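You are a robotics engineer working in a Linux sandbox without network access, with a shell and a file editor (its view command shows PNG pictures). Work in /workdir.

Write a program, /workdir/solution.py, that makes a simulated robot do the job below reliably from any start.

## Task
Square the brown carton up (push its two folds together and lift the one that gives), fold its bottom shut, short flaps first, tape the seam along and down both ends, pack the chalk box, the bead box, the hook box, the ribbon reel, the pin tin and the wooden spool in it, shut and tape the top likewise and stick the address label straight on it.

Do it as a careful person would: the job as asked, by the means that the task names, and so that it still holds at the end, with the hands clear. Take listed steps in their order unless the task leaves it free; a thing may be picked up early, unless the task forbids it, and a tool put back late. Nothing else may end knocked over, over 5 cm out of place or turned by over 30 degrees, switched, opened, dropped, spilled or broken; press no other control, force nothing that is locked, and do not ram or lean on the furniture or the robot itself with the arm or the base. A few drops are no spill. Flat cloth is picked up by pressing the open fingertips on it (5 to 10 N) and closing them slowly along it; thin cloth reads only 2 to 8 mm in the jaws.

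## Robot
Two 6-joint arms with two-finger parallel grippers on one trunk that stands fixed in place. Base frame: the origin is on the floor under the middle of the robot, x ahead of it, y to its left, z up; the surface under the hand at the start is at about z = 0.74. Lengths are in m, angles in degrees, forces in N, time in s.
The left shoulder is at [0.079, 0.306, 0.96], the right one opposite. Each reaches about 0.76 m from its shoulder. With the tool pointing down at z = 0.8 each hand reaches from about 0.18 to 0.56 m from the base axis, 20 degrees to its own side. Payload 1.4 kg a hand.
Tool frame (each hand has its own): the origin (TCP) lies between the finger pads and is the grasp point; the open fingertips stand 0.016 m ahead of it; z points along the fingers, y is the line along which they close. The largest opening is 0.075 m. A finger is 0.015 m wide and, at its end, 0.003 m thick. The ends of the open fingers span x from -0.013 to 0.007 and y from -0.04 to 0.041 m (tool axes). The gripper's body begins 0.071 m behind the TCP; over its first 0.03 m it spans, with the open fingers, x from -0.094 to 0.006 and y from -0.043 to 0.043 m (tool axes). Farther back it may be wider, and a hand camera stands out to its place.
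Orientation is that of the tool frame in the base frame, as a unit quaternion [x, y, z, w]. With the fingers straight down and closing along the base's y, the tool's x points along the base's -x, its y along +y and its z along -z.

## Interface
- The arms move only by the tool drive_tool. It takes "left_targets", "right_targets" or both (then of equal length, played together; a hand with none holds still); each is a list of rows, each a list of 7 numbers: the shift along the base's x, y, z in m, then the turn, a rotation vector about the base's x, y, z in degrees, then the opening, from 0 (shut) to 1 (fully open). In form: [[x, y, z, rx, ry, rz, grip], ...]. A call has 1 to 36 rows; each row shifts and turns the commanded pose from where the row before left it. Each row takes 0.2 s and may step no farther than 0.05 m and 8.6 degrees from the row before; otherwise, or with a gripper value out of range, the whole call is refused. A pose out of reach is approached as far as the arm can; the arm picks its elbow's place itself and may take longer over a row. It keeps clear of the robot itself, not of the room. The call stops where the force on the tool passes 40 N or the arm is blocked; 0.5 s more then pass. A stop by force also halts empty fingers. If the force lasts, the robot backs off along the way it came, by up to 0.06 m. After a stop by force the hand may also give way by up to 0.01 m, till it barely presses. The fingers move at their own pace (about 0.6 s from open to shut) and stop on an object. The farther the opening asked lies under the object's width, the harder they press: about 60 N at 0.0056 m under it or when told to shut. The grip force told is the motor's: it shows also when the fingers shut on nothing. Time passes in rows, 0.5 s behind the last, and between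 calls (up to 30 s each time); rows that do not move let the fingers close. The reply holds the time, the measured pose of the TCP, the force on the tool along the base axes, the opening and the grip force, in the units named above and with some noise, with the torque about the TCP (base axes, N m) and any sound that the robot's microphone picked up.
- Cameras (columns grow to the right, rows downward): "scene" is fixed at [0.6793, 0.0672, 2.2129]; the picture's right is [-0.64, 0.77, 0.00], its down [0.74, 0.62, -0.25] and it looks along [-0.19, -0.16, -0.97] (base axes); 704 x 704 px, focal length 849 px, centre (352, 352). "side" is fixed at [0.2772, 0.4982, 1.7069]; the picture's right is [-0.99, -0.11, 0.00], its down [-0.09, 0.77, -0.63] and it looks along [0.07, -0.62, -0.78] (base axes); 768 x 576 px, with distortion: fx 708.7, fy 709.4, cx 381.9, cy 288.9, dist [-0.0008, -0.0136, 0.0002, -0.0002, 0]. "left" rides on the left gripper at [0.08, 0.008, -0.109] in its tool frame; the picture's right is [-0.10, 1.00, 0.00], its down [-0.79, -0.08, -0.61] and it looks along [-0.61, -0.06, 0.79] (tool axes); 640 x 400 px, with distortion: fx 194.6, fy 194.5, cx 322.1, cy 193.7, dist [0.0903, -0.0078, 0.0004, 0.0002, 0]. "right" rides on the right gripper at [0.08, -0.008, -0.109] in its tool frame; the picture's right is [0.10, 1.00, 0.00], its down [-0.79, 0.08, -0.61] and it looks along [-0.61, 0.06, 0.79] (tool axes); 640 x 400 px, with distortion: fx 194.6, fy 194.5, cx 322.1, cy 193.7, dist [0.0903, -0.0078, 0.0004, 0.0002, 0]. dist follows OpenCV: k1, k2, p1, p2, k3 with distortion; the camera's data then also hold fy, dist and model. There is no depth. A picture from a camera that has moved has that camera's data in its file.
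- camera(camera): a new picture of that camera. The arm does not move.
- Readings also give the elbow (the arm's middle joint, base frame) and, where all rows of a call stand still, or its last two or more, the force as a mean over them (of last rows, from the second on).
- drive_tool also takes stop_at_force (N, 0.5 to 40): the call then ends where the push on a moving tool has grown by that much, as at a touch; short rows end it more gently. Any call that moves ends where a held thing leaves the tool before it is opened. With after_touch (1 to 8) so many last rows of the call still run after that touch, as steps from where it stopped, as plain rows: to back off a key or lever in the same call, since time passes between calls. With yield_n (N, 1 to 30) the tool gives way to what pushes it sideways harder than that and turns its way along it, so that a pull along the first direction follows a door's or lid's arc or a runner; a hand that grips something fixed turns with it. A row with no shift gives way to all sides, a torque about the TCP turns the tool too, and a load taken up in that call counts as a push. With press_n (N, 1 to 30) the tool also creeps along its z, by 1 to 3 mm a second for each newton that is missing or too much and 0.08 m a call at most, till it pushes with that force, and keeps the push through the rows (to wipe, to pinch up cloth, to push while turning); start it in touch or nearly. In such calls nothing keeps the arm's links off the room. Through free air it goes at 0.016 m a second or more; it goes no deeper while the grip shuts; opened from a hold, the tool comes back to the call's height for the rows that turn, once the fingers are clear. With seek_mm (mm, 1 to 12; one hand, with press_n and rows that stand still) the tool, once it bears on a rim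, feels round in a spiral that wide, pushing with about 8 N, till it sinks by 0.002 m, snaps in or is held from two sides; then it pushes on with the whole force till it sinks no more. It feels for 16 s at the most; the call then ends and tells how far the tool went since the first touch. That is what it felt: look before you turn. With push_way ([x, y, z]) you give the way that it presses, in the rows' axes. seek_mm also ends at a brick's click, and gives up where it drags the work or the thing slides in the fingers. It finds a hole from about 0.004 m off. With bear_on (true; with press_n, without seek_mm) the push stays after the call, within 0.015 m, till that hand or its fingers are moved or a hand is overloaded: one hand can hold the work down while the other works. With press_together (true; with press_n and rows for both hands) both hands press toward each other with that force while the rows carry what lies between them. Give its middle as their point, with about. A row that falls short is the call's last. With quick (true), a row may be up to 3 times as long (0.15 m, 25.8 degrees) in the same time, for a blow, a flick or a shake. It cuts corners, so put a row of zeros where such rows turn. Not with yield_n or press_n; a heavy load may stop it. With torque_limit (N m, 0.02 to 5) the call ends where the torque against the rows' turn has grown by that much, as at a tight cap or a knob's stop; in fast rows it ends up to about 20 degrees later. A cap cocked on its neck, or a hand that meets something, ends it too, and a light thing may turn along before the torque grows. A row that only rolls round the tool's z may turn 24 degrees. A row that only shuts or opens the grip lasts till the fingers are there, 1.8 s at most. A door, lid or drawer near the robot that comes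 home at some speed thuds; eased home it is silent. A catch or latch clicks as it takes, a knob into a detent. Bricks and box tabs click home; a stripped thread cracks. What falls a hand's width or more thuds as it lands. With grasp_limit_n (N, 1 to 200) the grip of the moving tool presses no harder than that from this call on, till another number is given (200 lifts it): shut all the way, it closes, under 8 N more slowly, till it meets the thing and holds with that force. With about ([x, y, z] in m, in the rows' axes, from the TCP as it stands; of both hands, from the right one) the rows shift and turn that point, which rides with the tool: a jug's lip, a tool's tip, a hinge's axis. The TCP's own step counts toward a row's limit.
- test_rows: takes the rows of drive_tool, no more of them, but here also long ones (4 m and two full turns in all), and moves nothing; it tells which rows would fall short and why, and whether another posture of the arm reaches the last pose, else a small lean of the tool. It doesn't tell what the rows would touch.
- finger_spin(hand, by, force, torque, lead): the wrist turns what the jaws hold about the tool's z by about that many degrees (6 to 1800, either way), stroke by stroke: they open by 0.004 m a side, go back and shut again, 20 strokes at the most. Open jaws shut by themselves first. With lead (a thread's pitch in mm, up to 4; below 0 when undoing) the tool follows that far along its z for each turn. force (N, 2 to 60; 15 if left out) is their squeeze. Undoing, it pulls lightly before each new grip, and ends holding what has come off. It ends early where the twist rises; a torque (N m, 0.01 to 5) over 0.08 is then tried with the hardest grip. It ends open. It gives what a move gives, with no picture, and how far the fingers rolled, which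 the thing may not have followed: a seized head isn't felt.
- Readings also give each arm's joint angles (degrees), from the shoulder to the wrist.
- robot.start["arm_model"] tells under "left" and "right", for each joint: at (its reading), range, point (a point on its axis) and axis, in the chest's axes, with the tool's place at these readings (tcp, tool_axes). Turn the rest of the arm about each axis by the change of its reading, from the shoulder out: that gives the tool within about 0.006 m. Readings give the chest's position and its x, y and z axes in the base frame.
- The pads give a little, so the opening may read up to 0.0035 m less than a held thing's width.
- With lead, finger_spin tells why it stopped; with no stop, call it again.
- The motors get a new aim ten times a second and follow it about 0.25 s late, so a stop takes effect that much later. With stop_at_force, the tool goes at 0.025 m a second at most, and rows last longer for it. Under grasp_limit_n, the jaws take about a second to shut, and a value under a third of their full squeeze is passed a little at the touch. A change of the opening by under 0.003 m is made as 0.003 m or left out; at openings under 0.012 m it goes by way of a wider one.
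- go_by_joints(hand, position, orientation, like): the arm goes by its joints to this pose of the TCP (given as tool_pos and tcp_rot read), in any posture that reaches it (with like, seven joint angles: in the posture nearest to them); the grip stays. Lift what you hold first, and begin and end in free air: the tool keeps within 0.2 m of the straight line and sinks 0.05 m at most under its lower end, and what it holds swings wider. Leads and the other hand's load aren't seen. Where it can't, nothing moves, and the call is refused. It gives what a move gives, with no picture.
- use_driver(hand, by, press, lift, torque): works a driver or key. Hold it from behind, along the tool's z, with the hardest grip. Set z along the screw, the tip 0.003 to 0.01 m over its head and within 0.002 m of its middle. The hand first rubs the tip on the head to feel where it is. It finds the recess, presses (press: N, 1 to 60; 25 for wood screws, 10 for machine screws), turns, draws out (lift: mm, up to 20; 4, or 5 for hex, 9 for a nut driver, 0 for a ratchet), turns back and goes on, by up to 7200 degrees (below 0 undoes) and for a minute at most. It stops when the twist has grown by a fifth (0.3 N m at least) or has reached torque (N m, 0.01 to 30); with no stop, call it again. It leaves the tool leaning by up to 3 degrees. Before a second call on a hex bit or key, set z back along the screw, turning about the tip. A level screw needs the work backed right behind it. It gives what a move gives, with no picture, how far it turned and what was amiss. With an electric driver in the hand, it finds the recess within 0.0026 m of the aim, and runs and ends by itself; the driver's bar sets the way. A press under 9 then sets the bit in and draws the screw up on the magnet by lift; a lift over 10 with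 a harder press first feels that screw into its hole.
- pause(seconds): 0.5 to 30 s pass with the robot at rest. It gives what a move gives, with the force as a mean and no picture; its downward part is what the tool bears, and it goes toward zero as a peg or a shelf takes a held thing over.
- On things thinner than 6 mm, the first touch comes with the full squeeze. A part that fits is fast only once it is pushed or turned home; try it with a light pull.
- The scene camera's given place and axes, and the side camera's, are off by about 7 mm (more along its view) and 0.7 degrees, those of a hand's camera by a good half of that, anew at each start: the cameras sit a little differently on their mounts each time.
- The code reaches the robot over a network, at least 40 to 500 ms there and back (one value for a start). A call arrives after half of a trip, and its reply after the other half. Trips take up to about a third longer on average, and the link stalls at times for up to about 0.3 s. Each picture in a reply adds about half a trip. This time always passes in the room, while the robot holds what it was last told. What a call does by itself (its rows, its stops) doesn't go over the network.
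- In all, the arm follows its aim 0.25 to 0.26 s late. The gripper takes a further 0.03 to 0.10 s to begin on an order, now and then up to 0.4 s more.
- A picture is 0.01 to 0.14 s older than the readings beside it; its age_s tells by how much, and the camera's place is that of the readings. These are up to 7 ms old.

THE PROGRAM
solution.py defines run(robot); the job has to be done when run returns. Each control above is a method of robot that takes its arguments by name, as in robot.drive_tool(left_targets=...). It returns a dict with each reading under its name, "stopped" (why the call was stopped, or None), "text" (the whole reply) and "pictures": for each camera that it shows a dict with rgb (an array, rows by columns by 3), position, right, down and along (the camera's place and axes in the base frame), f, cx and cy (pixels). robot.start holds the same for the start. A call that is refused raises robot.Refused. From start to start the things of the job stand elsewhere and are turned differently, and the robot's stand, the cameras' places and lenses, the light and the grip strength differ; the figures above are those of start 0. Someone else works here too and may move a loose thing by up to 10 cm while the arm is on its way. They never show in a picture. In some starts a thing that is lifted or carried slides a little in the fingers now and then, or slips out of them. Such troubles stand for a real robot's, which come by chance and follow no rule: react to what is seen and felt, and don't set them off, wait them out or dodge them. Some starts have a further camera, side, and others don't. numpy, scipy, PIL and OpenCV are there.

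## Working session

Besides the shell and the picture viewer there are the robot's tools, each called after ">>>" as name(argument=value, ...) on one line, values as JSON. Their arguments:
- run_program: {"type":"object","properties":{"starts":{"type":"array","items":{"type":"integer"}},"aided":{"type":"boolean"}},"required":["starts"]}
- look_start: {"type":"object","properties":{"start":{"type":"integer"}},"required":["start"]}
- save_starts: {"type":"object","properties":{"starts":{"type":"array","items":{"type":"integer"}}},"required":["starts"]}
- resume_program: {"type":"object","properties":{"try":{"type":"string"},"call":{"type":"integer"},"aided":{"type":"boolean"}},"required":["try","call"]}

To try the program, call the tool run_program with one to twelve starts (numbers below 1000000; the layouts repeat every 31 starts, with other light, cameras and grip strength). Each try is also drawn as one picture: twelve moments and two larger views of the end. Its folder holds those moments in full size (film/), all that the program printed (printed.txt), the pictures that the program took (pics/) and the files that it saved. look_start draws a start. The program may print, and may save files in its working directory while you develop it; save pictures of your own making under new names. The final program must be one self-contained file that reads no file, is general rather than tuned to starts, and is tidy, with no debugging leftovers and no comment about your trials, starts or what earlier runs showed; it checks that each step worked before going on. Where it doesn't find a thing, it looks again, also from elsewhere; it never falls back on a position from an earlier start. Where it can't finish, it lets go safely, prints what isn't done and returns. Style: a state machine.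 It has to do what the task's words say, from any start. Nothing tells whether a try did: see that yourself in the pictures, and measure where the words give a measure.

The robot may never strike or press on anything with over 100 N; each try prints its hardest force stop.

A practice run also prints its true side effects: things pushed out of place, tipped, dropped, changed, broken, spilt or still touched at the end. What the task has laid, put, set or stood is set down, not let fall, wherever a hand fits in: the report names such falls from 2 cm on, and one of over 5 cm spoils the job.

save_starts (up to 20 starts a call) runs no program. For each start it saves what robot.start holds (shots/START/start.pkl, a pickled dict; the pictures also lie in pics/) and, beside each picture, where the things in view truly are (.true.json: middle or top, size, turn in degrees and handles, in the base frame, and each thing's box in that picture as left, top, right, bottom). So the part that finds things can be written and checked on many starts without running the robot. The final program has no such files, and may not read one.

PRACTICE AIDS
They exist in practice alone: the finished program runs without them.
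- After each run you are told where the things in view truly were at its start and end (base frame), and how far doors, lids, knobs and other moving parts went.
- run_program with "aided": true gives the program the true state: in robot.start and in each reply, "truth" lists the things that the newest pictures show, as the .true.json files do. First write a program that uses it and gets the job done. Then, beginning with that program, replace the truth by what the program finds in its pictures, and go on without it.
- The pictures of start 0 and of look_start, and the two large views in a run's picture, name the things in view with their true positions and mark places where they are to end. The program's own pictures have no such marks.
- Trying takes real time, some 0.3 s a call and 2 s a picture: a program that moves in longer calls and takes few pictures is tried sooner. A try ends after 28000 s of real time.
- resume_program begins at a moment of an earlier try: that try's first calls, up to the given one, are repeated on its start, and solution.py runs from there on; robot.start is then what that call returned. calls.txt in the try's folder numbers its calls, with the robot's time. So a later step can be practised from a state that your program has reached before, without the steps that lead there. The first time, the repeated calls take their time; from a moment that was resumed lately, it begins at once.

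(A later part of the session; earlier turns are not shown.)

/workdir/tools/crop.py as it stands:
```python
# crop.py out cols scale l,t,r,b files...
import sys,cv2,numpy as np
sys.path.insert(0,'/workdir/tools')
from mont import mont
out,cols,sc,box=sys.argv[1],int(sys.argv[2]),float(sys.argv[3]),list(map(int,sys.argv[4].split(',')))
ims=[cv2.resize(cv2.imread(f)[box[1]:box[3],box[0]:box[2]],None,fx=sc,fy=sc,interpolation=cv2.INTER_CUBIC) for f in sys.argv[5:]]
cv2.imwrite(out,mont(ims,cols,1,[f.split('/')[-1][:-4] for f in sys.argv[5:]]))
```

```bash
cd /workdir && ls runs | tail -5 && cat solution.py
```

```text
031_start16
032_start16
033_start16
034_start16
035_start16
import sys; sys.path.insert(0,'/workdir/src')
from dev import *
def run(robot):
    a=Arms(robot); eye=Eye(robot); h='right'; a.opening[h]=0
    yaw=-84; e=rz(yaw)@vec(1,0,0); f=np.cross(UP,e)
    def R(p): return axes(aim(yaw+90,p),-(f*cs(p)[1]+UP*cs(p)[0]))
    def pose(edge,th,p):
        c,s=cs(th); hinge=edge-0.175*(c*f-s*UP)+0.153*(s*f+c*UP)
        return frame(hinge-0.06*aim(yaw+90,p),R(p))
    E1=vec(0.43,-0.14,0.74)-0.078*f
    a.line(h,pose(E1,84,66),0.008); eye.state('side')
    a.line(h,pose(E1-0.048*e,84,66),0.008); eye.state('side')
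    a.line(h,pose(E1-0.048*e,90,76),0.008); eye.state('side')
    a.grip(h,0.04); a.shift(h,-0.04*a.cmd[h][:3,2]+vec(-0.03,-0.03,0)); eye.state('side','scene')
```

```bash
cd /workdir && cat src/kin.py src/body.py
```

```text
import math
import numpy as np
import cv2
from scipy.spatial.transform import Rotation as Rot

TABLE = 0.74
UP = np.array([0.0, 0.0, 1.0])
HANDS = ('left', 'right')
SIDE = {'left': 1.0, 'right': -1.0}
Q_LOW = np.array([-148.0, -88.0, 2.0, -88.0, -88.0, -118.0])
Q_HIGH = np.array([148.0, 118.0, 175.0, 88.0, 88.0, 118.0])
UPPER, FORE, WRIST, HAND, CRANK = 0.264, (0.245, 0.06), 0.074, 0.1663, 0.044
TOOL_IN_WRIST = np.array([[0.0, 0.0, 1.0], [0.0, 1.0, 0.0], [-1.0, 0.0, 0.0]])


def vec(*a):
    return np.array(a, float)


def unit(v):
    v = np.asarray(v, float)
    return v / np.linalg.norm(v)


def rx(a):
    c, s = math.cos(math.radians(a)), math.sin(math.radians(a))
    return np.array([[1, 0, 0], [0, c, -s], [0, s, c]])


def ry(a):
    c, s = math.cos(math.radians(a)), math.sin(math.radians(a))
    return np.array([[c, 0, s], [0, 1, 0], [-s, 0, c]])


def rz(a):
    c, s = math.cos(math.radians(a)), math.sin(math.radians(a))
    return np.array([[c, -s, 0], [s, c, 0], [0, 0, 1]])


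def turn(axis, angle):
    return Rot.from_rotvec(unit(axis) * math.radians(angle)).as_matrix()


def rotvec(R):
    return np.degrees(Rot.from_matrix(R).as_rotvec())


def wrap(a, period=360.0):
    return (a + period / 2) % period - period / 2


def frame(p=(0, 0, 0), R=None):
    T = np.eye(4)
    T[:3, 3] = p
    if R is not None:
        T[:3, :3] = R
    return T


def inv(T):
    return frame(-T[:3, :3].T @ T[:3, 3], T[:3, :3].T)


def apply(T, P):
    return np.asarray(P, float) @ T[:3, :3].T + T[:3, 3]


def shifted(T, d):
    return frame(T[:3, 3] + d, T[:3, :3])


def axes(z, y):
    """Tool orientation with its z along z and its y as near to y as may be."""
    z = unit(z)
    y = unit(np.asarray(y, float) - z * np.dot(y, z))
    return np.column_stack([np.cross(y, z), y, z])


def blend(A, B, s):
    w = Rot.from_matrix(B[:3, :3] @ A[:3, :3].T).as_rotvec()
    return frame(A[:3, 3] + s * (B[:3, 3] - A[:3, 3]), Rot.from_rotvec(w * s).as_matrix() @ A[:3, :3])


def gap(A, B):
    return np.linalg.norm(B[:3, 3] - A[:3, 3]), np.linalg.norm(rotvec(B[:3, :3] @ A[:3, :3].T))


def arm_base(hand):
    return vec(0.06, 0.3 * SIDE[hand], 0.96)


def joints_of(hand, angles):
    """The six joint angles, with the same senses for both arms, from a reading."""
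    s = -SIDE[hand]
    a = angles
    return vec(s * a[0], a[1], a[3], a[4], -s * (a[5] - 90), s * a[6])


def chain(hand, q):
    """Frames of shoulder, elbow, wrist pitch, wrist yaw and tool."""
    shoulder = frame(arm_base(hand), rz(q[0])) @ frame((0.02, 0, 0), ry(q[1]))
    elbow = shoulder @ frame((0, 0, UPPER), ry(q[2] - 90))
    pitch = elbow @ frame((FORE[0], 0, FORE[1]), ry(q[3]))
    yaw = pitch @ frame((WRIST, 0, 0), rz(q[4]))
    tool = yaw @ frame(R=rx(q[5])) @ frame((HAND, 0, -CRANK), TOOL_IN_WRIST)
    return shoulder, elbow, pitch, yaw, tool


def fk(hand, q):
    return chain(hand, q)[-1]


def ik(hand, T):
    """Joint angles for a tool pose (elbow up), or None beyond the arm's length."""
    R = T[:3, :3]
    w = T[:3, 3] - HAND * R[:, 2] - CRANK * R[:, 0] - arm_base(hand)
    q1 = math.degrees(math.atan2(w[1], w[0]))
    M = rz(-q1) @ R @ TOOL_IN_WRIST.T
    q5 = math.degrees(math.asin(max(-1.0, min(1.0, M[1, 0]))))
    pitch = math.atan2(-M[2, 0], M[0, 0])
    if pitch < -math.pi / 2:
        pitch += 2 * math.pi
    N = rz(-q5) @ ry(-math.degrees(pitch)) @ M
    q6 = math.degrees(math.atan2(N[2, 1], N[1, 1]))
    r = math.hypot(w[0], w[1]) - 0.02 - WRIST * math.cos(pitch)
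    z = w[2] + WRIST * math.sin(pitch)
    fore = math.hypot(*FORE)
    c = (r * r + z * z - UPPER ** 2 - fore ** 2) / (2 * UPPER * fore)
    if abs(c) > 1:
        return None
    bend = math.acos(c)
    q2 = math.degrees(math.atan2(r, z) - math.atan2(fore * math.sin(bend), UPPER + fore * c))
    q3 = math.degrees(bend + math.atan2(FORE[1], FORE[0]))
    return vec(q1, q2, q3, math.degrees(pitch) - q2 - q3 + 90, q5, q6)


def margin(hand, T):
    """Degrees that the joints have to spare at a tool pose; negative where it is out of reach."""
    q = ik(hand, T)
    if q is None:
        return -90.0
    return float(min((q - Q_LOW).min(), (Q_HIGH - q).min(), q[2] - 22.0))
from kin import *


# ---------------------------------------------------------------- room and clearances

class Block:
    """A box in the room, given by the frame of its middle and its half sizes."""

    def __init__(self, T, half):
        self.T, self.half = T, np.asarray(half, float)

    def distance(self, P):
        d = np.abs((P - self.T[:3, 3]) @ self.T[:3, :3]) - self.half
        return np.linalg.norm(np.maximum(d, 0), axis=1) + np.minimum(d.max(axis=1), 0)


def standing(p, yaw, size):
    """A box of the given size that stands on the table at p."""
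    return Block(frame((p[0], p[1], TABLE + size[2] / 2), rz(yaw)), np.asarray(size) / 2)


PLATFORM = Block(frame((-0.1, 0, 0.8)), (0.235, 0.47, 0.105))
FINGER = np.array([[0.0, 0.0015, 0.012, 0.004], [-0.002, 0.002, 0.0, 0.005], [-0.004, 0.003, -0.016, 0.007],
                   [-0.004, 0.006, -0.036, 0.009], [-0.026, 0.005, -0.04, 0.009], [-0.007, 0.011, -0.06, 0.013],
                   [-0.034, 0.011, -0.06, 0.013], [-0.062, 0.008, -0.066, 0.011], [-0.087, 0.004, -0.073, 0.01]])
PALM = np.array([[x, y, -0.089, 0.021] for x in (-0.013, -0.044, -0.075) for y in (-0.025, 0.025)]
                + [[-0.044, 0, -0.118, 0.032], [-0.044, 0, -0.15, 0.033], [0.0, 0, -0.108, 0.01],
                   [0.03, 0, -0.113, 0.01], [0.055, 0, -0.118, 0.01], [0.089, 0, -0.126, 0.028]])
TIPS = 6


def hand_balls(opening):
    """Balls (x, y, z, radius) that fill the hand; the first TIPS of them are the finger ends."""
    pairs = [row * (1, s, 1, 1) + (0, s * opening / 2, 0, 0) for row in FINGER for s in (1, -1)]
    return np.vstack([pairs, PALM])


def arm_balls(hand, q, shape):
    """Balls of the hand's shape and of the arm's links in the base frame."""
    shoulder, elbow, pitch, yaw, tool = chain(hand, q)
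    s, e, p = shoulder[:3, 3], elbow[:3, 3], pitch[:3, 3]
    bend = apply(elbow, (0.04, 0, FORE[1]))
    links = [(*yaw[:3, 3], 0.036), (*apply(yaw, (0, 0, 0.058)), 0.038), (*p, 0.043)]
    links += [(*(p + (bend - p) * t), 0.036) for t in (0.25, 0.5, 0.75, 1.0)]
    links += [(*e, 0.052)] + [(*(s + (e - s) * t), 0.04) for t in (0.75, 0.5, 0.25)] + [(*s, 0.058)]
    return np.vstack([np.column_stack([apply(tool, shape[:, :3]), shape[:, 3]]), links])


def room_gap(balls, blocks):
    """The least distance between the balls and the table or any of the blocks."""
    P, r = balls[:, :3], balls[:, 3]
    return min([(P[:, 2] - r).min() - TABLE] + [(b.distance(P) - r).min() for b in blocks])


def self_gap(balls):
    """The least distance between an arm's outer part and the platform or its own upper arm."""
    outer, upper = balls[:-9], balls[-3:]
    return min((PLATFORM.distance(outer[:, :3]) - outer[:, 3]).min(), arms_gap(outer, upper))


def arms_gap(a, b):
    d = np.linalg.norm(a[:, None, :3] - b[None, :, :3], axis=2)
    return (d - a[:, None, 3] - b[None, :, 3]).min()


def comfort(hand, T, opening, blocks=(), other=None, load=None):
    """How well a pose can be taken: the least of the spare joint angle (degrees) and the gaps (mm).

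    The finger ends are left out of the gaps to the room, as they are meant to touch."""
    m = margin(hand, T)
    if m < 0:
        return m - 30
    shape = hand_balls(opening) if load is None else np.vstack([hand_balls(opening), load])
    balls = arm_balls(hand, ik(hand, T), shape)
    gaps = [self_gap(balls) - 0.01, room_gap(balls[2 * TIPS:], blocks)]
    if other is not None:
        gaps.append(arms_gap(balls, other) - 0.02)
    return min(m, 1000 * min(gaps))
```

```bash
cd /workdir && cat src/motion.py src/dev.py; cat tools/lc.sh tools/dry.py
```

```text
from body import *


# ---------------------------------------------------------------- moving the arms

OPEN = 0.075
PARK = {'left': vec(25, -12, 95, 70, 0, 0), 'right': vec(5, -25, 85, 70, 0, 0)}


class Trouble(Exception):
    """A step did not go as it should."""


def between(A, B, step=0.03, turn_step=7.0):
    """Poses on the straight way from A to B, without A."""
    d, a = gap(A, B)
    n = max(1, math.ceil(max(d / step, a / turn_step) - 1e-6))
    return [blend(A, B, (i + 1) / n) for i in range(n)]


def by_joints(hand, qa, qb, step=0.036, turn_step=7.5):
    """Poses on the way from one set of joint angles to another, without the first."""
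    n = max(1, int(np.abs(qb - qa).max() / turn_step))
    while True:
        poses = [fk(hand, qa + (qb - qa) * i / n) for i in range(n + 1)]
        steps = np.array([gap(a, b) for a, b in zip(poses, poses[1:])]).max(axis=0)
        over = max(steps[0] / step, steps[1] / turn_step)
        if over <= 1:
            return poses[1:]
        n = max(n + 1, int(n * over))


def other(hand):
    return HANDS[1 - HANDS.index(hand)]


class Arms:
    """Drives the two arms and keeps track of what they were told."""

    def __init__(self, robot):
        self.robot = robot
        self.last = robot.pause(seconds=0.5)
        self.cmd = {h: self.pose(h) for h in HANDS}
        self.opening = {h: min(OPEN, self.width(h)) for h in HANDS}
        self.load = {h: None for h in HANDS}
        self.rng = np.random.default_rng(1)

    def pose(self, hand):
        return frame(self.last[hand + '_tool_pos'], Rot.from_quat(self.last[hand + '_tcp_rot']).as_matrix())

    def width(self, hand):
        return self.last[hand + '_grip_width']

    def force(self, hand):
        return np.array(self.last[hand + '_force'], float)

    def joints(self, hand):
        return joints_of(hand, self.last[hand + '_joint angles'])

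    def shape(self, hand):
        balls = hand_balls(max(self.opening[hand], self.width(hand)))
        return balls if self.load[hand] is None else np.vstack([balls, self.load[hand]])

    def balls(self, hand):
        return arm_balls(hand, self.joints(hand), self.shape(hand))

    def play(self, paths, openings=None, **options):
        """Runs through the poses of one or both hands. Returns why it stopped early, or None."""
        n = max(len(p) for p in paths.values())
        paths = {h: [self.cmd[h]] + list(p) + [p[-1]] * (n - len(p)) for h, p in paths.items()}
        self.opening.update(openings or {})
        for i in range(0, n, 36):
            rows = {}
            for h, p in paths.items():
                part = p[i:i + 37]
                rows[h + '_targets'] = [
                    [*map(float, B[:3, 3] - A[:3, 3]), *map(float, rotvec(B[:3, :3] @ A[:3, :3].T)),
                     float(np.clip(self.opening[h] / OPEN, 0, 1))] for A, B in zip(part, part[1:])]
            self.last = self.robot.drive_tool(**rows, **options)
            LOG(self.last)
            short = [line for line in self.last['text'].split('\n') if 'out of reach' in line]
            stop = self.last['stopped'] or (short and short[0])
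            if stop:
                for h in paths:
                    self.cmd[h] = self.pose(h)
                return stop
            for h, p in paths.items():
                self.cmd[h] = p[min(i + 36, n)]
        return None

    def run(self, paths, openings=None, **options):
        stop = self.play(paths, openings, **options)
        if stop:
            raise Trouble(stop)

    def line(self, hand, T, step=0.02, opening=None, **options):
        self.run({hand: between(self.cmd[hand], T, step)}, None if opening is None else {hand: opening}, **options)

    def shift(self, hand, d, step=0.02, **options):
        self.line(hand, shifted(self.cmd[hand], d), step, **options)

    def grip(self, hand, opening, **options):
        self.run({hand: [self.cmd[hand]]}, {hand: opening}, **options)

    def settle(self, hand, T, rounds=2, within=0.002):
        """Makes up for the sag and friction of the joints till the hand is read at T."""
        for _ in range(rounds):
            now = self.pose(hand)
            d, w = T[:3, 3] - now[:3, 3], rotvec(T[:3, :3] @ now[:3, :3].T)
            if np.linalg.norm(d) < within and np.linalg.norm(w) < 1.5:
                return
            R = Rot.from_rotvec(np.radians(0.7 * w)).as_matrix() @ self.cmd[hand][:3, :3]
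            self.line(hand, frame(self.cmd[hand][:3, 3] + 0.8 * d, R), 0.006)

    def feel(self, hand, d, force=4.0):
        """Moves by d till something is touched. Tells whether anything was."""
        stop = self.play({hand: between(self.cmd[hand], shifted(self.cmd[hand], d), 0.003)}, stop_at_force=force)
        if stop and 'out of reach' in stop:
            raise Trouble(stop)
        return bool(stop)

    def route(self, hand, goal, blocks):
        """Joint angles on a clear way to the goal."""
        start, shape, beside = self.joints(hand), self.shape(hand), self.balls(other(hand))

        def room(q):
            balls = arm_balls(hand, q, shape)
            return min(room_gap(balls, blocks), self_gap(balls), arms_gap(balls, beside) - 0.015)

        ends = [(q, room(q)) for q in (start, goal)]
        weights = vec(1, 1, 0.8, 0.5, 0.4, 0.25)

        def far(a, b):
            return np.linalg.norm((a - b) * weights)

        def clear(a, b):
            n = int(far(a, b) / 2.0) + 1
            for i in sorted(range(1, n + 1), key=lambda k: -(k & -k)):
                q = a + (b - a) * i / n
                if room(q) < min([0.035] + [min(g, 0.035) - 0.004 + 0.001 * far(q, e) for e, g in ends]):
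                    return False
            return True

        if clear(start, goal):
            return [start, goal]
        low, high = Q_LOW + 8, Q_HIGH - 8
        low[2] = 30
        trees = [[(start, None)], [(goal, None)]]

        def trace(tree, i):
            return [] if i is None else trace(tree, tree[i][1]) + [tree[i][0]]

        for k in range(1500):
            tree, opposite = trees[k % 2], trees[1 - k % 2]
            i = self.rng.integers(len(tree)) if k > 60 else 0
            q = tree[i][0] + self.rng.normal(size=6) * vec(12, 10, 14, 16, 18, 25) * self.rng.uniform(0.3, 1.6)
            q = np.clip(q + vec(0, -9, -3, 0, 0, 0), low, high)
            if not clear(tree[i][0], q):
                continue
            tree.append((q, i))
            for j in np.argsort([far(q, node[0]) for node in opposite])[:2]:
                if clear(q, opposite[j][0]):
                    way = trace(tree, len(tree) - 1) + trace(opposite, j)[::-1]
                    way = way[::-1] if k % 2 else way
                    short = [way.pop(0)]
                    while way:
                        m = next((m for m in range(len(way) - 1, 0, -1) if clear(short[-1], way[m])), 0)
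                        short.append(way[m])
                        way = way[m + 1:]
                    return short
        raise Trouble('no clear way for the %s arm' % hand)

    def travel(self, hand, T, blocks, opening=None, step=0.036):
        """Takes a hand to T through free air."""
        if margin(hand, T) < 0:
            raise Trouble('a pose is out of the reach of the %s arm' % hand)
        if opening is not None:
            self.opening[hand] = opening
        way = self.route(hand, ik(hand, T), blocks)
        poses = between(self.cmd[hand], fk(hand, way[0]), step)[:-1]
        for a, b in zip(way, way[1:]):
            poses += by_joints(hand, a, b, step, 7.0 * step / 0.036)
        path = [self.cmd[hand]]
        for P in poses + [T]:
            path += between(path[-1], P, 0.045, 8.2)
        self.run({hand: path[1:]})

    def park(self, hand, blocks):
        self.travel(hand, fk(hand, PARK[hand]), blocks)


def LOG(reply):
    open('log.txt', 'a').write(reply['text'] + '\n\n')
from motion import *
TIP=vec(0,0,0.016)
def aim(az,pitch): return rz(az)@vec(math.cos(math.radians(pitch)),0,-math.sin(math.radians(pitch)))
def brief(a,h,tag=''):
    print(tag,h[0],np.round(a.pose(h)[:3,3],3),'err',np.round((a.pose(h)[:3,3]-a.cmd[h][:3,3])*1000).astype(int),'F',a.last[h+'_force'],'w',a.width(h))
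class Eye:
    def __init__(s,robot): s.r=robot; s.t={}
    def pic(s,c):
        r=s.r.camera(camera=c); s.new={t['name'].replace('brown carton','C'):t for t in r.get('truth') or []}; s.t.update(s.new); return r['pictures'][c]
    def state(s,*cams):
        n={}
        for c in cams: s.pic(c); n.update(s.new)
        o=[]
        for k,t in sorted(n.items()):
            if k=='C' or 'gun' in k: o.append('%s %s y%s t%s'%(k,t['centre'],t.get('yaw'),t.get('tilt')))
            elif 'now' in t and k not in ('C back wall','C right wall'): o.append('%s %s'%(k[2:].replace(' flap','').replace(' bottom','B').replace(' top','T').replace(' wall','W'),t['now']))
        print(' | '.join(o)); return n
def gun_pose(p,s,beta):
    u=-(s*math.cos(math.radians(beta))+UP*math.sin(math.radians(beta))); v=-s*math.sin(math.radians(beta))+UP*math.cos(math.radians(beta))
    return frame(p,np.column_stack([u,v,np.cross(u,v)]))
def gun_grasp(tau,flip,u=0.04):
    t=math.radians(tau); return frame((u-0.231,0.035,0),axes(vec(math.sin(t),0,-math.cos(t)),vec(0,-1 if flip else 1,0)))
def lying(hp,yaw): return frame(vec(hp[0],hp[1],0.769)+rz(yaw)@vec(0.231,-0.035,0),rz(yaw))
def gun_truth(t): return (vec(*t['centre'])+rz(t['yaw'])@vec(-0.0937,-0.0165,0))[:2],t['yaw']
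WALL16=Block(frame((0.4,-0.655-0.5,1),rz(4)),(2,0.5,1))
def cs(a): return math.cos(math.radians(a)),math.sin(math.radians(a))
class Box:
    """standing carton: centre, yaw of e, wall angle, rim height"""
    def __init__(s,c,yaw,skew,H):
        s.c=vec(c[0],c[1],TABLE); s.yaw=yaw; s.e=rz(yaw)@vec(1,0,0); s.f=np.cross(UP,s.e); s.g=rz(yaw+skew)@vec(1,0,0); s.H=H
    def hinge(s,k):
        if k in 'LR':
            sg=1 if k=='R' else -1; n=-sg*np.cross(s.g,UP); return s.c+sg*0.11*s.e+UP*(s.H-0.007),n,s.g,0.074
        sg=1 if k=='F' else -1; return s.c+sg*0.075*s.g+UP*(s.H-0.0035),-sg*s.f,s.e,0.11
    def on(s,k,th,rho,along=0,off=0.0065):
        h,n,t,_=s.hinge(k); c,si=cs(th); return h+rho*(si*n+c*UP)+off*(-c*n+si*UP)+along*t
    def blocks(s,ang):
        out=[]
        for k in 'LRNF':
            h,n,t,w=s.hinge(k); c,si=cs(ang.get(k,0)); d=si*n+c*UP
            out.append(Block(frame(h+0.0375*d,np.column_stack([t,d,np.cross(t,d)])),(w,0.0375,0.003)))
            out.append(Block(frame(h-UP*s.H/2,np.column_stack([t,UP,np.cross(t,UP)])),(w,s.H/2,0.003)))
        return out
def choose(hand,pts,blocks,opening,others=None,azs=range(-180,180,20),pitches=(30,45,60,75),rolls=range(-120,121,30),ok=None,tip=TIP):
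    best=(-99,None)
    for az in azs:
        for p in pitches:
            z=aim(az,p); R0=axes(z,aim(az+90,0))
            for r in rolls:
                R=R0@rz(r)
                if ok and not ok(R): continue
                m=99
                for i in range(len(pts))[::-1]:
                    m=min(m,comfort(hand,frame(pts[i]-R@tip,R),opening,blocks[i],others and others[i]))
                    if m<=best[0]: break
                if m>best[0]: best=(m,R,(az,p,r))
    print(hand,round(best[0]),best[2:],file=__import__('sys').stderr); return best[1]
def tipped(p,R): return frame(p-R@TIP,R)
def balls_at(h,T,opening): return arm_balls(h,ik(h,T),hand_balls(opening))
#!/bin/bash
# cropped montage of the last run's pictures: lc.sh cols scale box [grep pattern] [tail n]
cd /workdir; o=${O:-v/a.png}; rm -f $o; d=${D:-$(ls -d runs/* | sort -V | tail -1)}; echo $d
python3 tools/crop.py $o $1 $2 $3 $(ls $d/pics/*.png | sort -V | grep -v /000_ | grep -E "${4:-.}" | tail -${5:-100})
# dry.py RUN [n-th reply from the end]: runs solution.py on an ideal fake robot starting from the poses in RUN/log.txt
import sys,re,os,runpy,json,glob
sys.path.insert(0,'/workdir/src')
from kin import *
from body import *
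txt=open(glob.glob('/workdir/runs/%s*/log.txt'%sys.argv[1])[0]).read()
k=-int(sys.argv[2]) if len(sys.argv)>2 else -1
def get(key): return json.loads(re.findall(r'^%s: (.*)$'%key,txt,re.M)[k])
class Fake:
    class Refused(Exception): pass
    def __init__(s):
        s.T={h:frame(get(h+'_tool_pos'),Rot.from_quat(get(h+'_tcp_rot')).as_matrix()) for h in HANDS}
        s.w={h:get(h+'_grip_width') for h in HANDS}; s.n=0; s.t=0; s.start=s.reply()
    def reply(s):
        r={'stopped':None,'text':'','time_s':s.t,'pictures':{}}
        for h in HANDS:
            q=ik(h,s.T[h]); g=-SIDE[h]
            r.update({h+'_tool_pos':list(s.T[h][:3,3]),h+'_tcp_rot':list(Rot.from_matrix(s.T[h][:3,:3]).as_quat()),h+'_grip_width':round(s.w[h],4),h+'_force':[0,0,0],h+'_torque':[0,0,0],h+'_grasp_force':0,
                h+'_joint angles':[g*q[0],q[1],0,q[2],q[3],90-g*q[4],g*q[5]]})
        return r
    def pause(s,seconds): return s.reply()
    def camera(s,camera): return {'pictures':{camera:None},'truth':[]}
    def drive_tool(s,**kw):
        s.n+=1; worst=99; n=max(len(kw.get(h+'_targets',[])) for h in HANDS); s.t+=0.2*n+0.7
        if 'stop_at_force' in kw: n=(n+1)//2
        for i in range(n):
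            for h in HANDS:
                if h+'_targets' not in kw: continue
                r=kw[h+'_targets'][i]
                assert np.linalg.norm(r[:3])<=0.05 and np.linalg.norm(r[3:6])<=8.6,('row too long',r)
                s.T[h]=frame(s.T[h][:3,3]+r[:3],Rot.from_rotvec(np.radians(r[3:6])).as_matrix()@s.T[h][:3,:3]); s.w[h]=r[6]*0.075
                m=margin(h,s.T[h]); assert m>0,('margin',s.n,h,m,ik(h,s.T[h]))
            b={h:arm_balls(h,ik(h,s.T[h]),hand_balls(s.w[h])) for h in HANDS}
            worst=min(worst,*[margin(h,s.T[h]) for h in HANDS],1000*arms_gap(*b.values()),*[1000*self_gap(x) for x in b.values()])
        if worst<8: print('DRY: call',s.n,'tight',round(worst),file=sys.stderr)
        r=s.reply()
        if 'stop_at_force' in kw: r['stopped']='touch'
        return r
os.chdir('/workdir/v'); sys.stdout=open('/dev/null','w')
f=Fake(); runpy.run_path('/workdir/solution.py')['run'](f); print('DRY ok',f.n,'calls',round(f.t),'s',file=sys.stderr)
```

>>> resume_program(try="033_start16", call=80, aided=true)

```text
start 16: the program ran to its end; ended at 149 s after 11 calls; force stops 0; side effects: np carton back bottom is still touched; picture: runs/036_start16/film.png
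truly, at the start (base frame, m): brown carton middle [0.431, -0.122, 0.742], turned -86.0 degrees; chalk box middle [0.266, 0.022, 0.752], turned -166.0 degrees; brown carton inside top [0.387, -0.125, 0.818], turned -86.0 degrees; bead box middle [0.279, 0.111, 0.757], turned 15.0 degrees; hook box middle [0.496, 0.079, 0.75], turned 34.0 degrees; ribbon reel middle [0.31, 0.235, 0.754], turned 18.0 degrees; pin tin middle [0.382, 0.17, 0.753], turned -86.0 degrees; wooden spool middle [0.418, 0.228, 0.76], turned -174.0 degrees; address label middle [0.594, 0.14, 0.815], turned -86.0 degrees; brown carton left bottom flap middle [0.344, -0.093, 0.748], turned to 0.0 degrees (shut 90.0, open 0.0); brown carton front bottom flap middle [0.343, -0.128, 0.742], turned to 0.0 degrees (shut 90.0, open 0.0); spool rod middle [0.377, 0.305, 0.794], turned -86.0 degrees; brown carton left wall middle [0.429, -0.087, 0.748], turned to 2.0 degrees (shut 90.0, open 0.0); brown carton back bottom flap middle [0.353, -0.278, 0.751], turned to 0.0 degrees (shut 90.0, open 0.0); cone holder middle [0.284, 0.294, 0.757], turned -86.0 degrees; spool rod middle [0.418, 0.308, 0.794], turned -86.0 degrees
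truly, at the end (base frame, m): brown carton middle [0.325, -0.109, 0.866], turned -81.0 degrees; chalk box middle [0.266, 0.022, 0.752], turned -166.0 degrees; brown carton inside top [0.396, -0.098, 0.918], turned -81.0 degrees; bead box middle [0.279, 0.111, 0.757], turned 15.0 degrees; hook box middle [0.496, 0.079, 0.75], turned 34.0 degrees; ribbon reel middle [0.31, 0.235, 0.754], turned 18.0 degrees; pin tin middle [0.382, 0.17, 0.753], turned -86.0 degrees; wooden spool middle [0.418, 0.228, 0.76], turned -174.0 degrees; address label middle [0.594, 0.14, 0.815], turned -86.0 degrees; brown carton back bottom flap middle [0.467, -0.104, 0.97], turned to 2.0 degrees (shut 90.0, open 0.0); brown carton right bottom flap middle [0.409, -0.219, 0.958], turned to -1.5 degrees (shut 90.0, open 0.0); brown carton back wall middle [0.478, -0.103, 0.882], turned to 96.4 degrees (shut 90.0, open 0.0); brown carton front bottom flap middle [0.317, -0.111, 0.954], turned to 1.1 degrees (shut 90.0, open 0.0); brown carton left bottom flap middle [0.376, 0.003, 0.958], turned to 0.4 degrees (shut 90.0, open 0.0); brown carton right wall middle [0.418, -0.217, 0.874], turned to 83.6 degrees (shut 90.0, open 0.0); brown carton left wall middle [0.385, 0.005, 0.874], turned to 83.6 degrees (shut 90.0, open 0.0)
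truly, parts that move: brown carton left bottom flap turns from 90 (shut) to 0 (open) degrees: 0 at the start, 0 to 0.4 on the way, 0.4 at the end; brown carton front bottom flap turns from 90 (shut) to 0 (open) degrees: 0 at the start, 0 to 1.1 on the way, 1.1 at the end; brown carton left wall turns from 90 (shut) to 0 (open) degrees: 2 at the start, 2 to 89.3 on the way, 83.6 at the end; brown carton back bottom flap turns from 90 (shut) to 0 (open) degrees: 0 at the start, -17.9 to 13.5 on the way, 2 at the end; brown carton right bottom flap turns from 90 (shut) to 0 (open) degrees: 0 at the start, -1.9 to 0 on the way, -1.5 at the end; brown carton right wall turns from 90 (shut) to 0 (open) degrees: 84.8 at the start, 70.1 to 89.3 on the way, 83.6 at the end; brown carton back wall turns from 90 (shut) to 0 (open) degrees: 95.2 at the start, 90.7 to 109.9 on the way, 96.4 at the end; brown carton right top flap turns from 90 (shut) to 0 (open) degrees: -0 at the start, -0 to -0 on the way, -0 at the end
C [0.334, -0.108, 0.866] y-82.0 t85 | backB 13.3 | frontB 1.1 | leftB 0.4 | leftW 70.1 | rightB -1.9
C [0.331, -0.109, 0.866] y-81.0 t84 | backB 13.5 | frontB 1.1 | leftB 0.4 | leftW 89.3 | rightB -1.5
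C [0.343, -0.107, 0.866] y-81.0 t90 | backB 8.9 | frontB 1.1 | leftB 0.4 | leftW 89.1 | rightB -1.5
C [0.325, -0.109, 0.866] y-81.0 t84 | backB 2.0 | frontB 1.1 | leftB 0.4 | leftW 83.6 | rightB -1.5
```

```bash
cd /workdir && cat runs/034_start16/solution.py; cat runs/035_start16/solution.py; tools/lc.sh 2 1.2 150,60,650,460 side
```

```text
import sys; sys.path.insert(0,'/workdir/src')
from dev import *
def run(robot):
    a=Arms(robot); eye=Eye(robot)
    B=Box((0.42,-0.121),-83,72,0.179); table=[standing((0.4,0.25),0,(0.5,0.5,0.08))]
    th=[-15,0,45,90,135]; rho=0.055
    bl=[B.blocks(dict(L=max(t,0),R=max(t,0))) for t in th]
    RL=choose('left',[B.on('L',t,rho) for t in th],bl,0,azs=range(-140,0,20),pitches=(45,55,65,75))
    oth=[balls_at('left',tipped(B.on('L',t,rho),RL),0) for t in th]
    RR=choose('right',[B.on('R',t,rho) for t in th],bl,0,oth,azs=range(0,160,20),pitches=(45,55,65,75))
    def P(t): return {'left':tipped(B.on('L',t,rho),RL),'right':tipped(B.on('R',t,rho),RR)}
    solid=[standing(B.c,B.yaw,(0.25,0.16,0.25))]
    a.shift('right',vec(-0.05,-0.05,0.0))
    for h in ('right','left'):
        T=P(-25)[h]; a.travel(h,T,solid+table,0); a.settle(h,T)
    eye.state('left','right')
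    at=-25
    for to in (30,60,90,115,135,145,90,40,0):
        ts=np.linspace(at,to,abs(to-at)//5+1)[1:]; at=to
        a.run({h:[P(t)[h] for t in ts] for h in HANDS}); brief(a,'left',to); brief(a,'right'); eye.state('left','scene')
import sys; sys.path.insert(0,'/workdir/src')
from dev import *
def run(robot):
    a=Arms(robot); eye=Eye(robot)
    def box(phi): return Box((0.42,-0.121),-11-phi,phi,0.179)
    B=box(90); table=[standing((0.4,0.25),0,(0.5,0.5,0.08))]
    th=[-15,0,45,90,135]; rho=0.055; w=0.06
    bl=[B.blocks(dict(L=max(t,0),R=max(t,0))) for t in th]
    RL=choose('left',[B.on('L',t,rho) for t in th],bl,w,azs=[B.yaw],pitches=range(45,80,5),rolls=[0])
    oth=[balls_at('left',tipped(B.on('L',t,rho),RL),w) for t in th]
    RR=choose('right',[B.on('R',t,rho) for t in th],bl,w,oth,azs=[B.yaw+180],pitches=range(45,80,5),rolls=[0])
    fix={'left':vec(-0.008,0,0),'right':vec(0.008,0.005,0)}
    def P(t,phi):
        B=box(phi); d=max(0,-t)*0.001*box(90).e; t=max(t,0)
        return {'left':tipped(B.on('L',t,rho)-d+fix['left'],RL),'right':tipped(B.on('R',t,rho)+d+fix['right'],RR)}
    solid=[standing(B.c,-83,(0.26,0.16,0.25))]
    a.shift('right',vec(-0.05,-0.05,0.0))
    for h in ('right','left'):
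        T=P(-30,72)[h]; a.travel(h,T,solid+table,w)
    at=(-30,72)
    for to in ((0,72),(18,72),(25,90),(60,90),(90,90),(135,90),(90,90),(40,90),(0,90)):
        ts=np.linspace(at,to,max(6,abs(to[0]-at[0])//5)+1)[1:]; at=to
        a.run({h:[P(*t)[h] for t in ts] for h in HANDS}); print(to,*[np.round((a.pose(h)-a.cmd[h])[:3,3]*1000).astype(int) for h in HANDS],end=' '); eye.state('left','scene')
runs/036_start16
```

View /workdir/v/a.png

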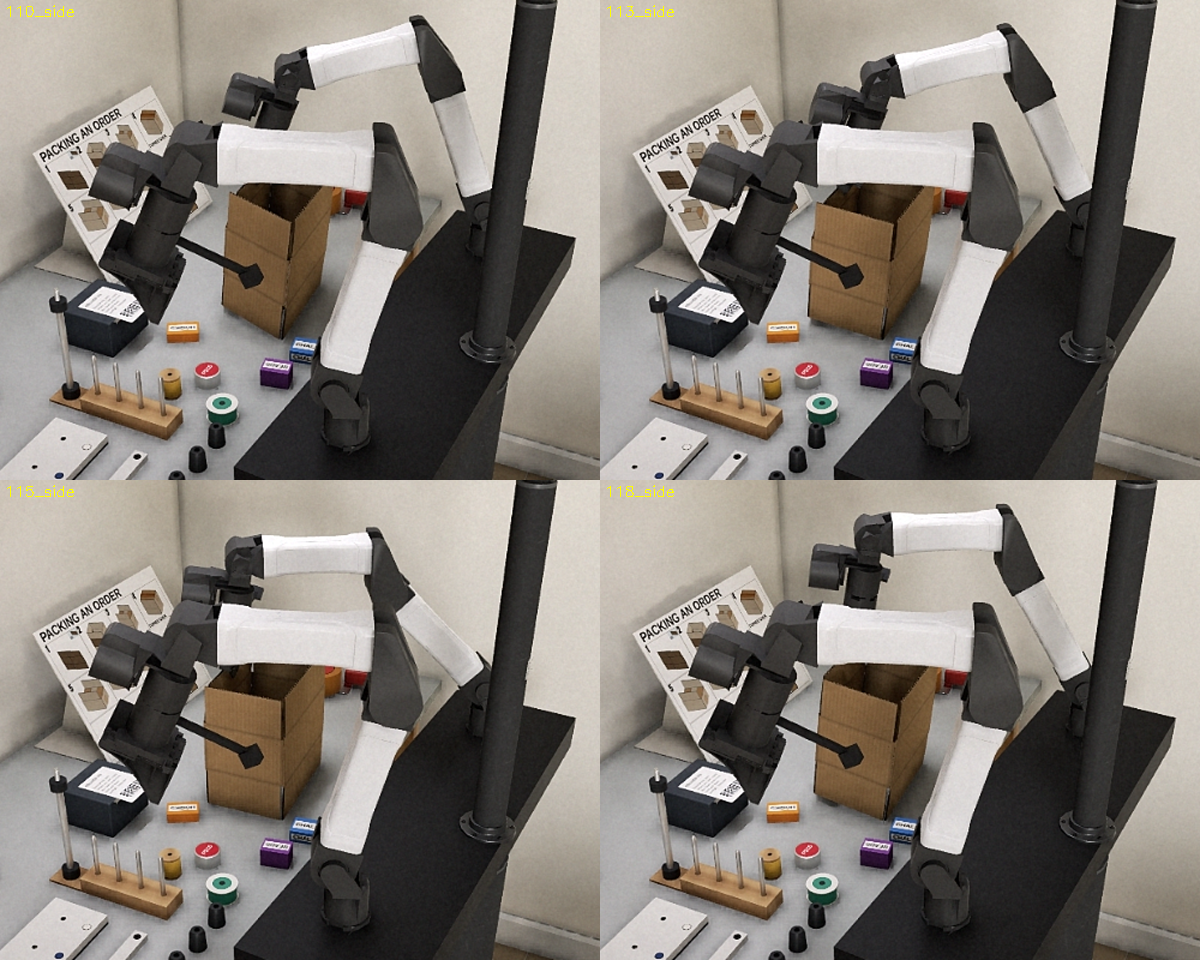

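```bash
cd /workdir && tail -14 runs/036_start16/calls.txt | cut -c1-150
```

```text
78 135.8 s drive_tool
79 136.1 s camera
80 137.8 s drive_tool
81 139.0 s pause
82 140.2 s drive_tool
83 140.4 s camera
84 142.6 s drive_tool
85 142.8 s camera
86 144.5 s drive_tool
87 144.8 s camera
88 146.1 s drive_tool
89 147.7 s drive_tool
90 147.9 s camera
91 148.3 s camera
```

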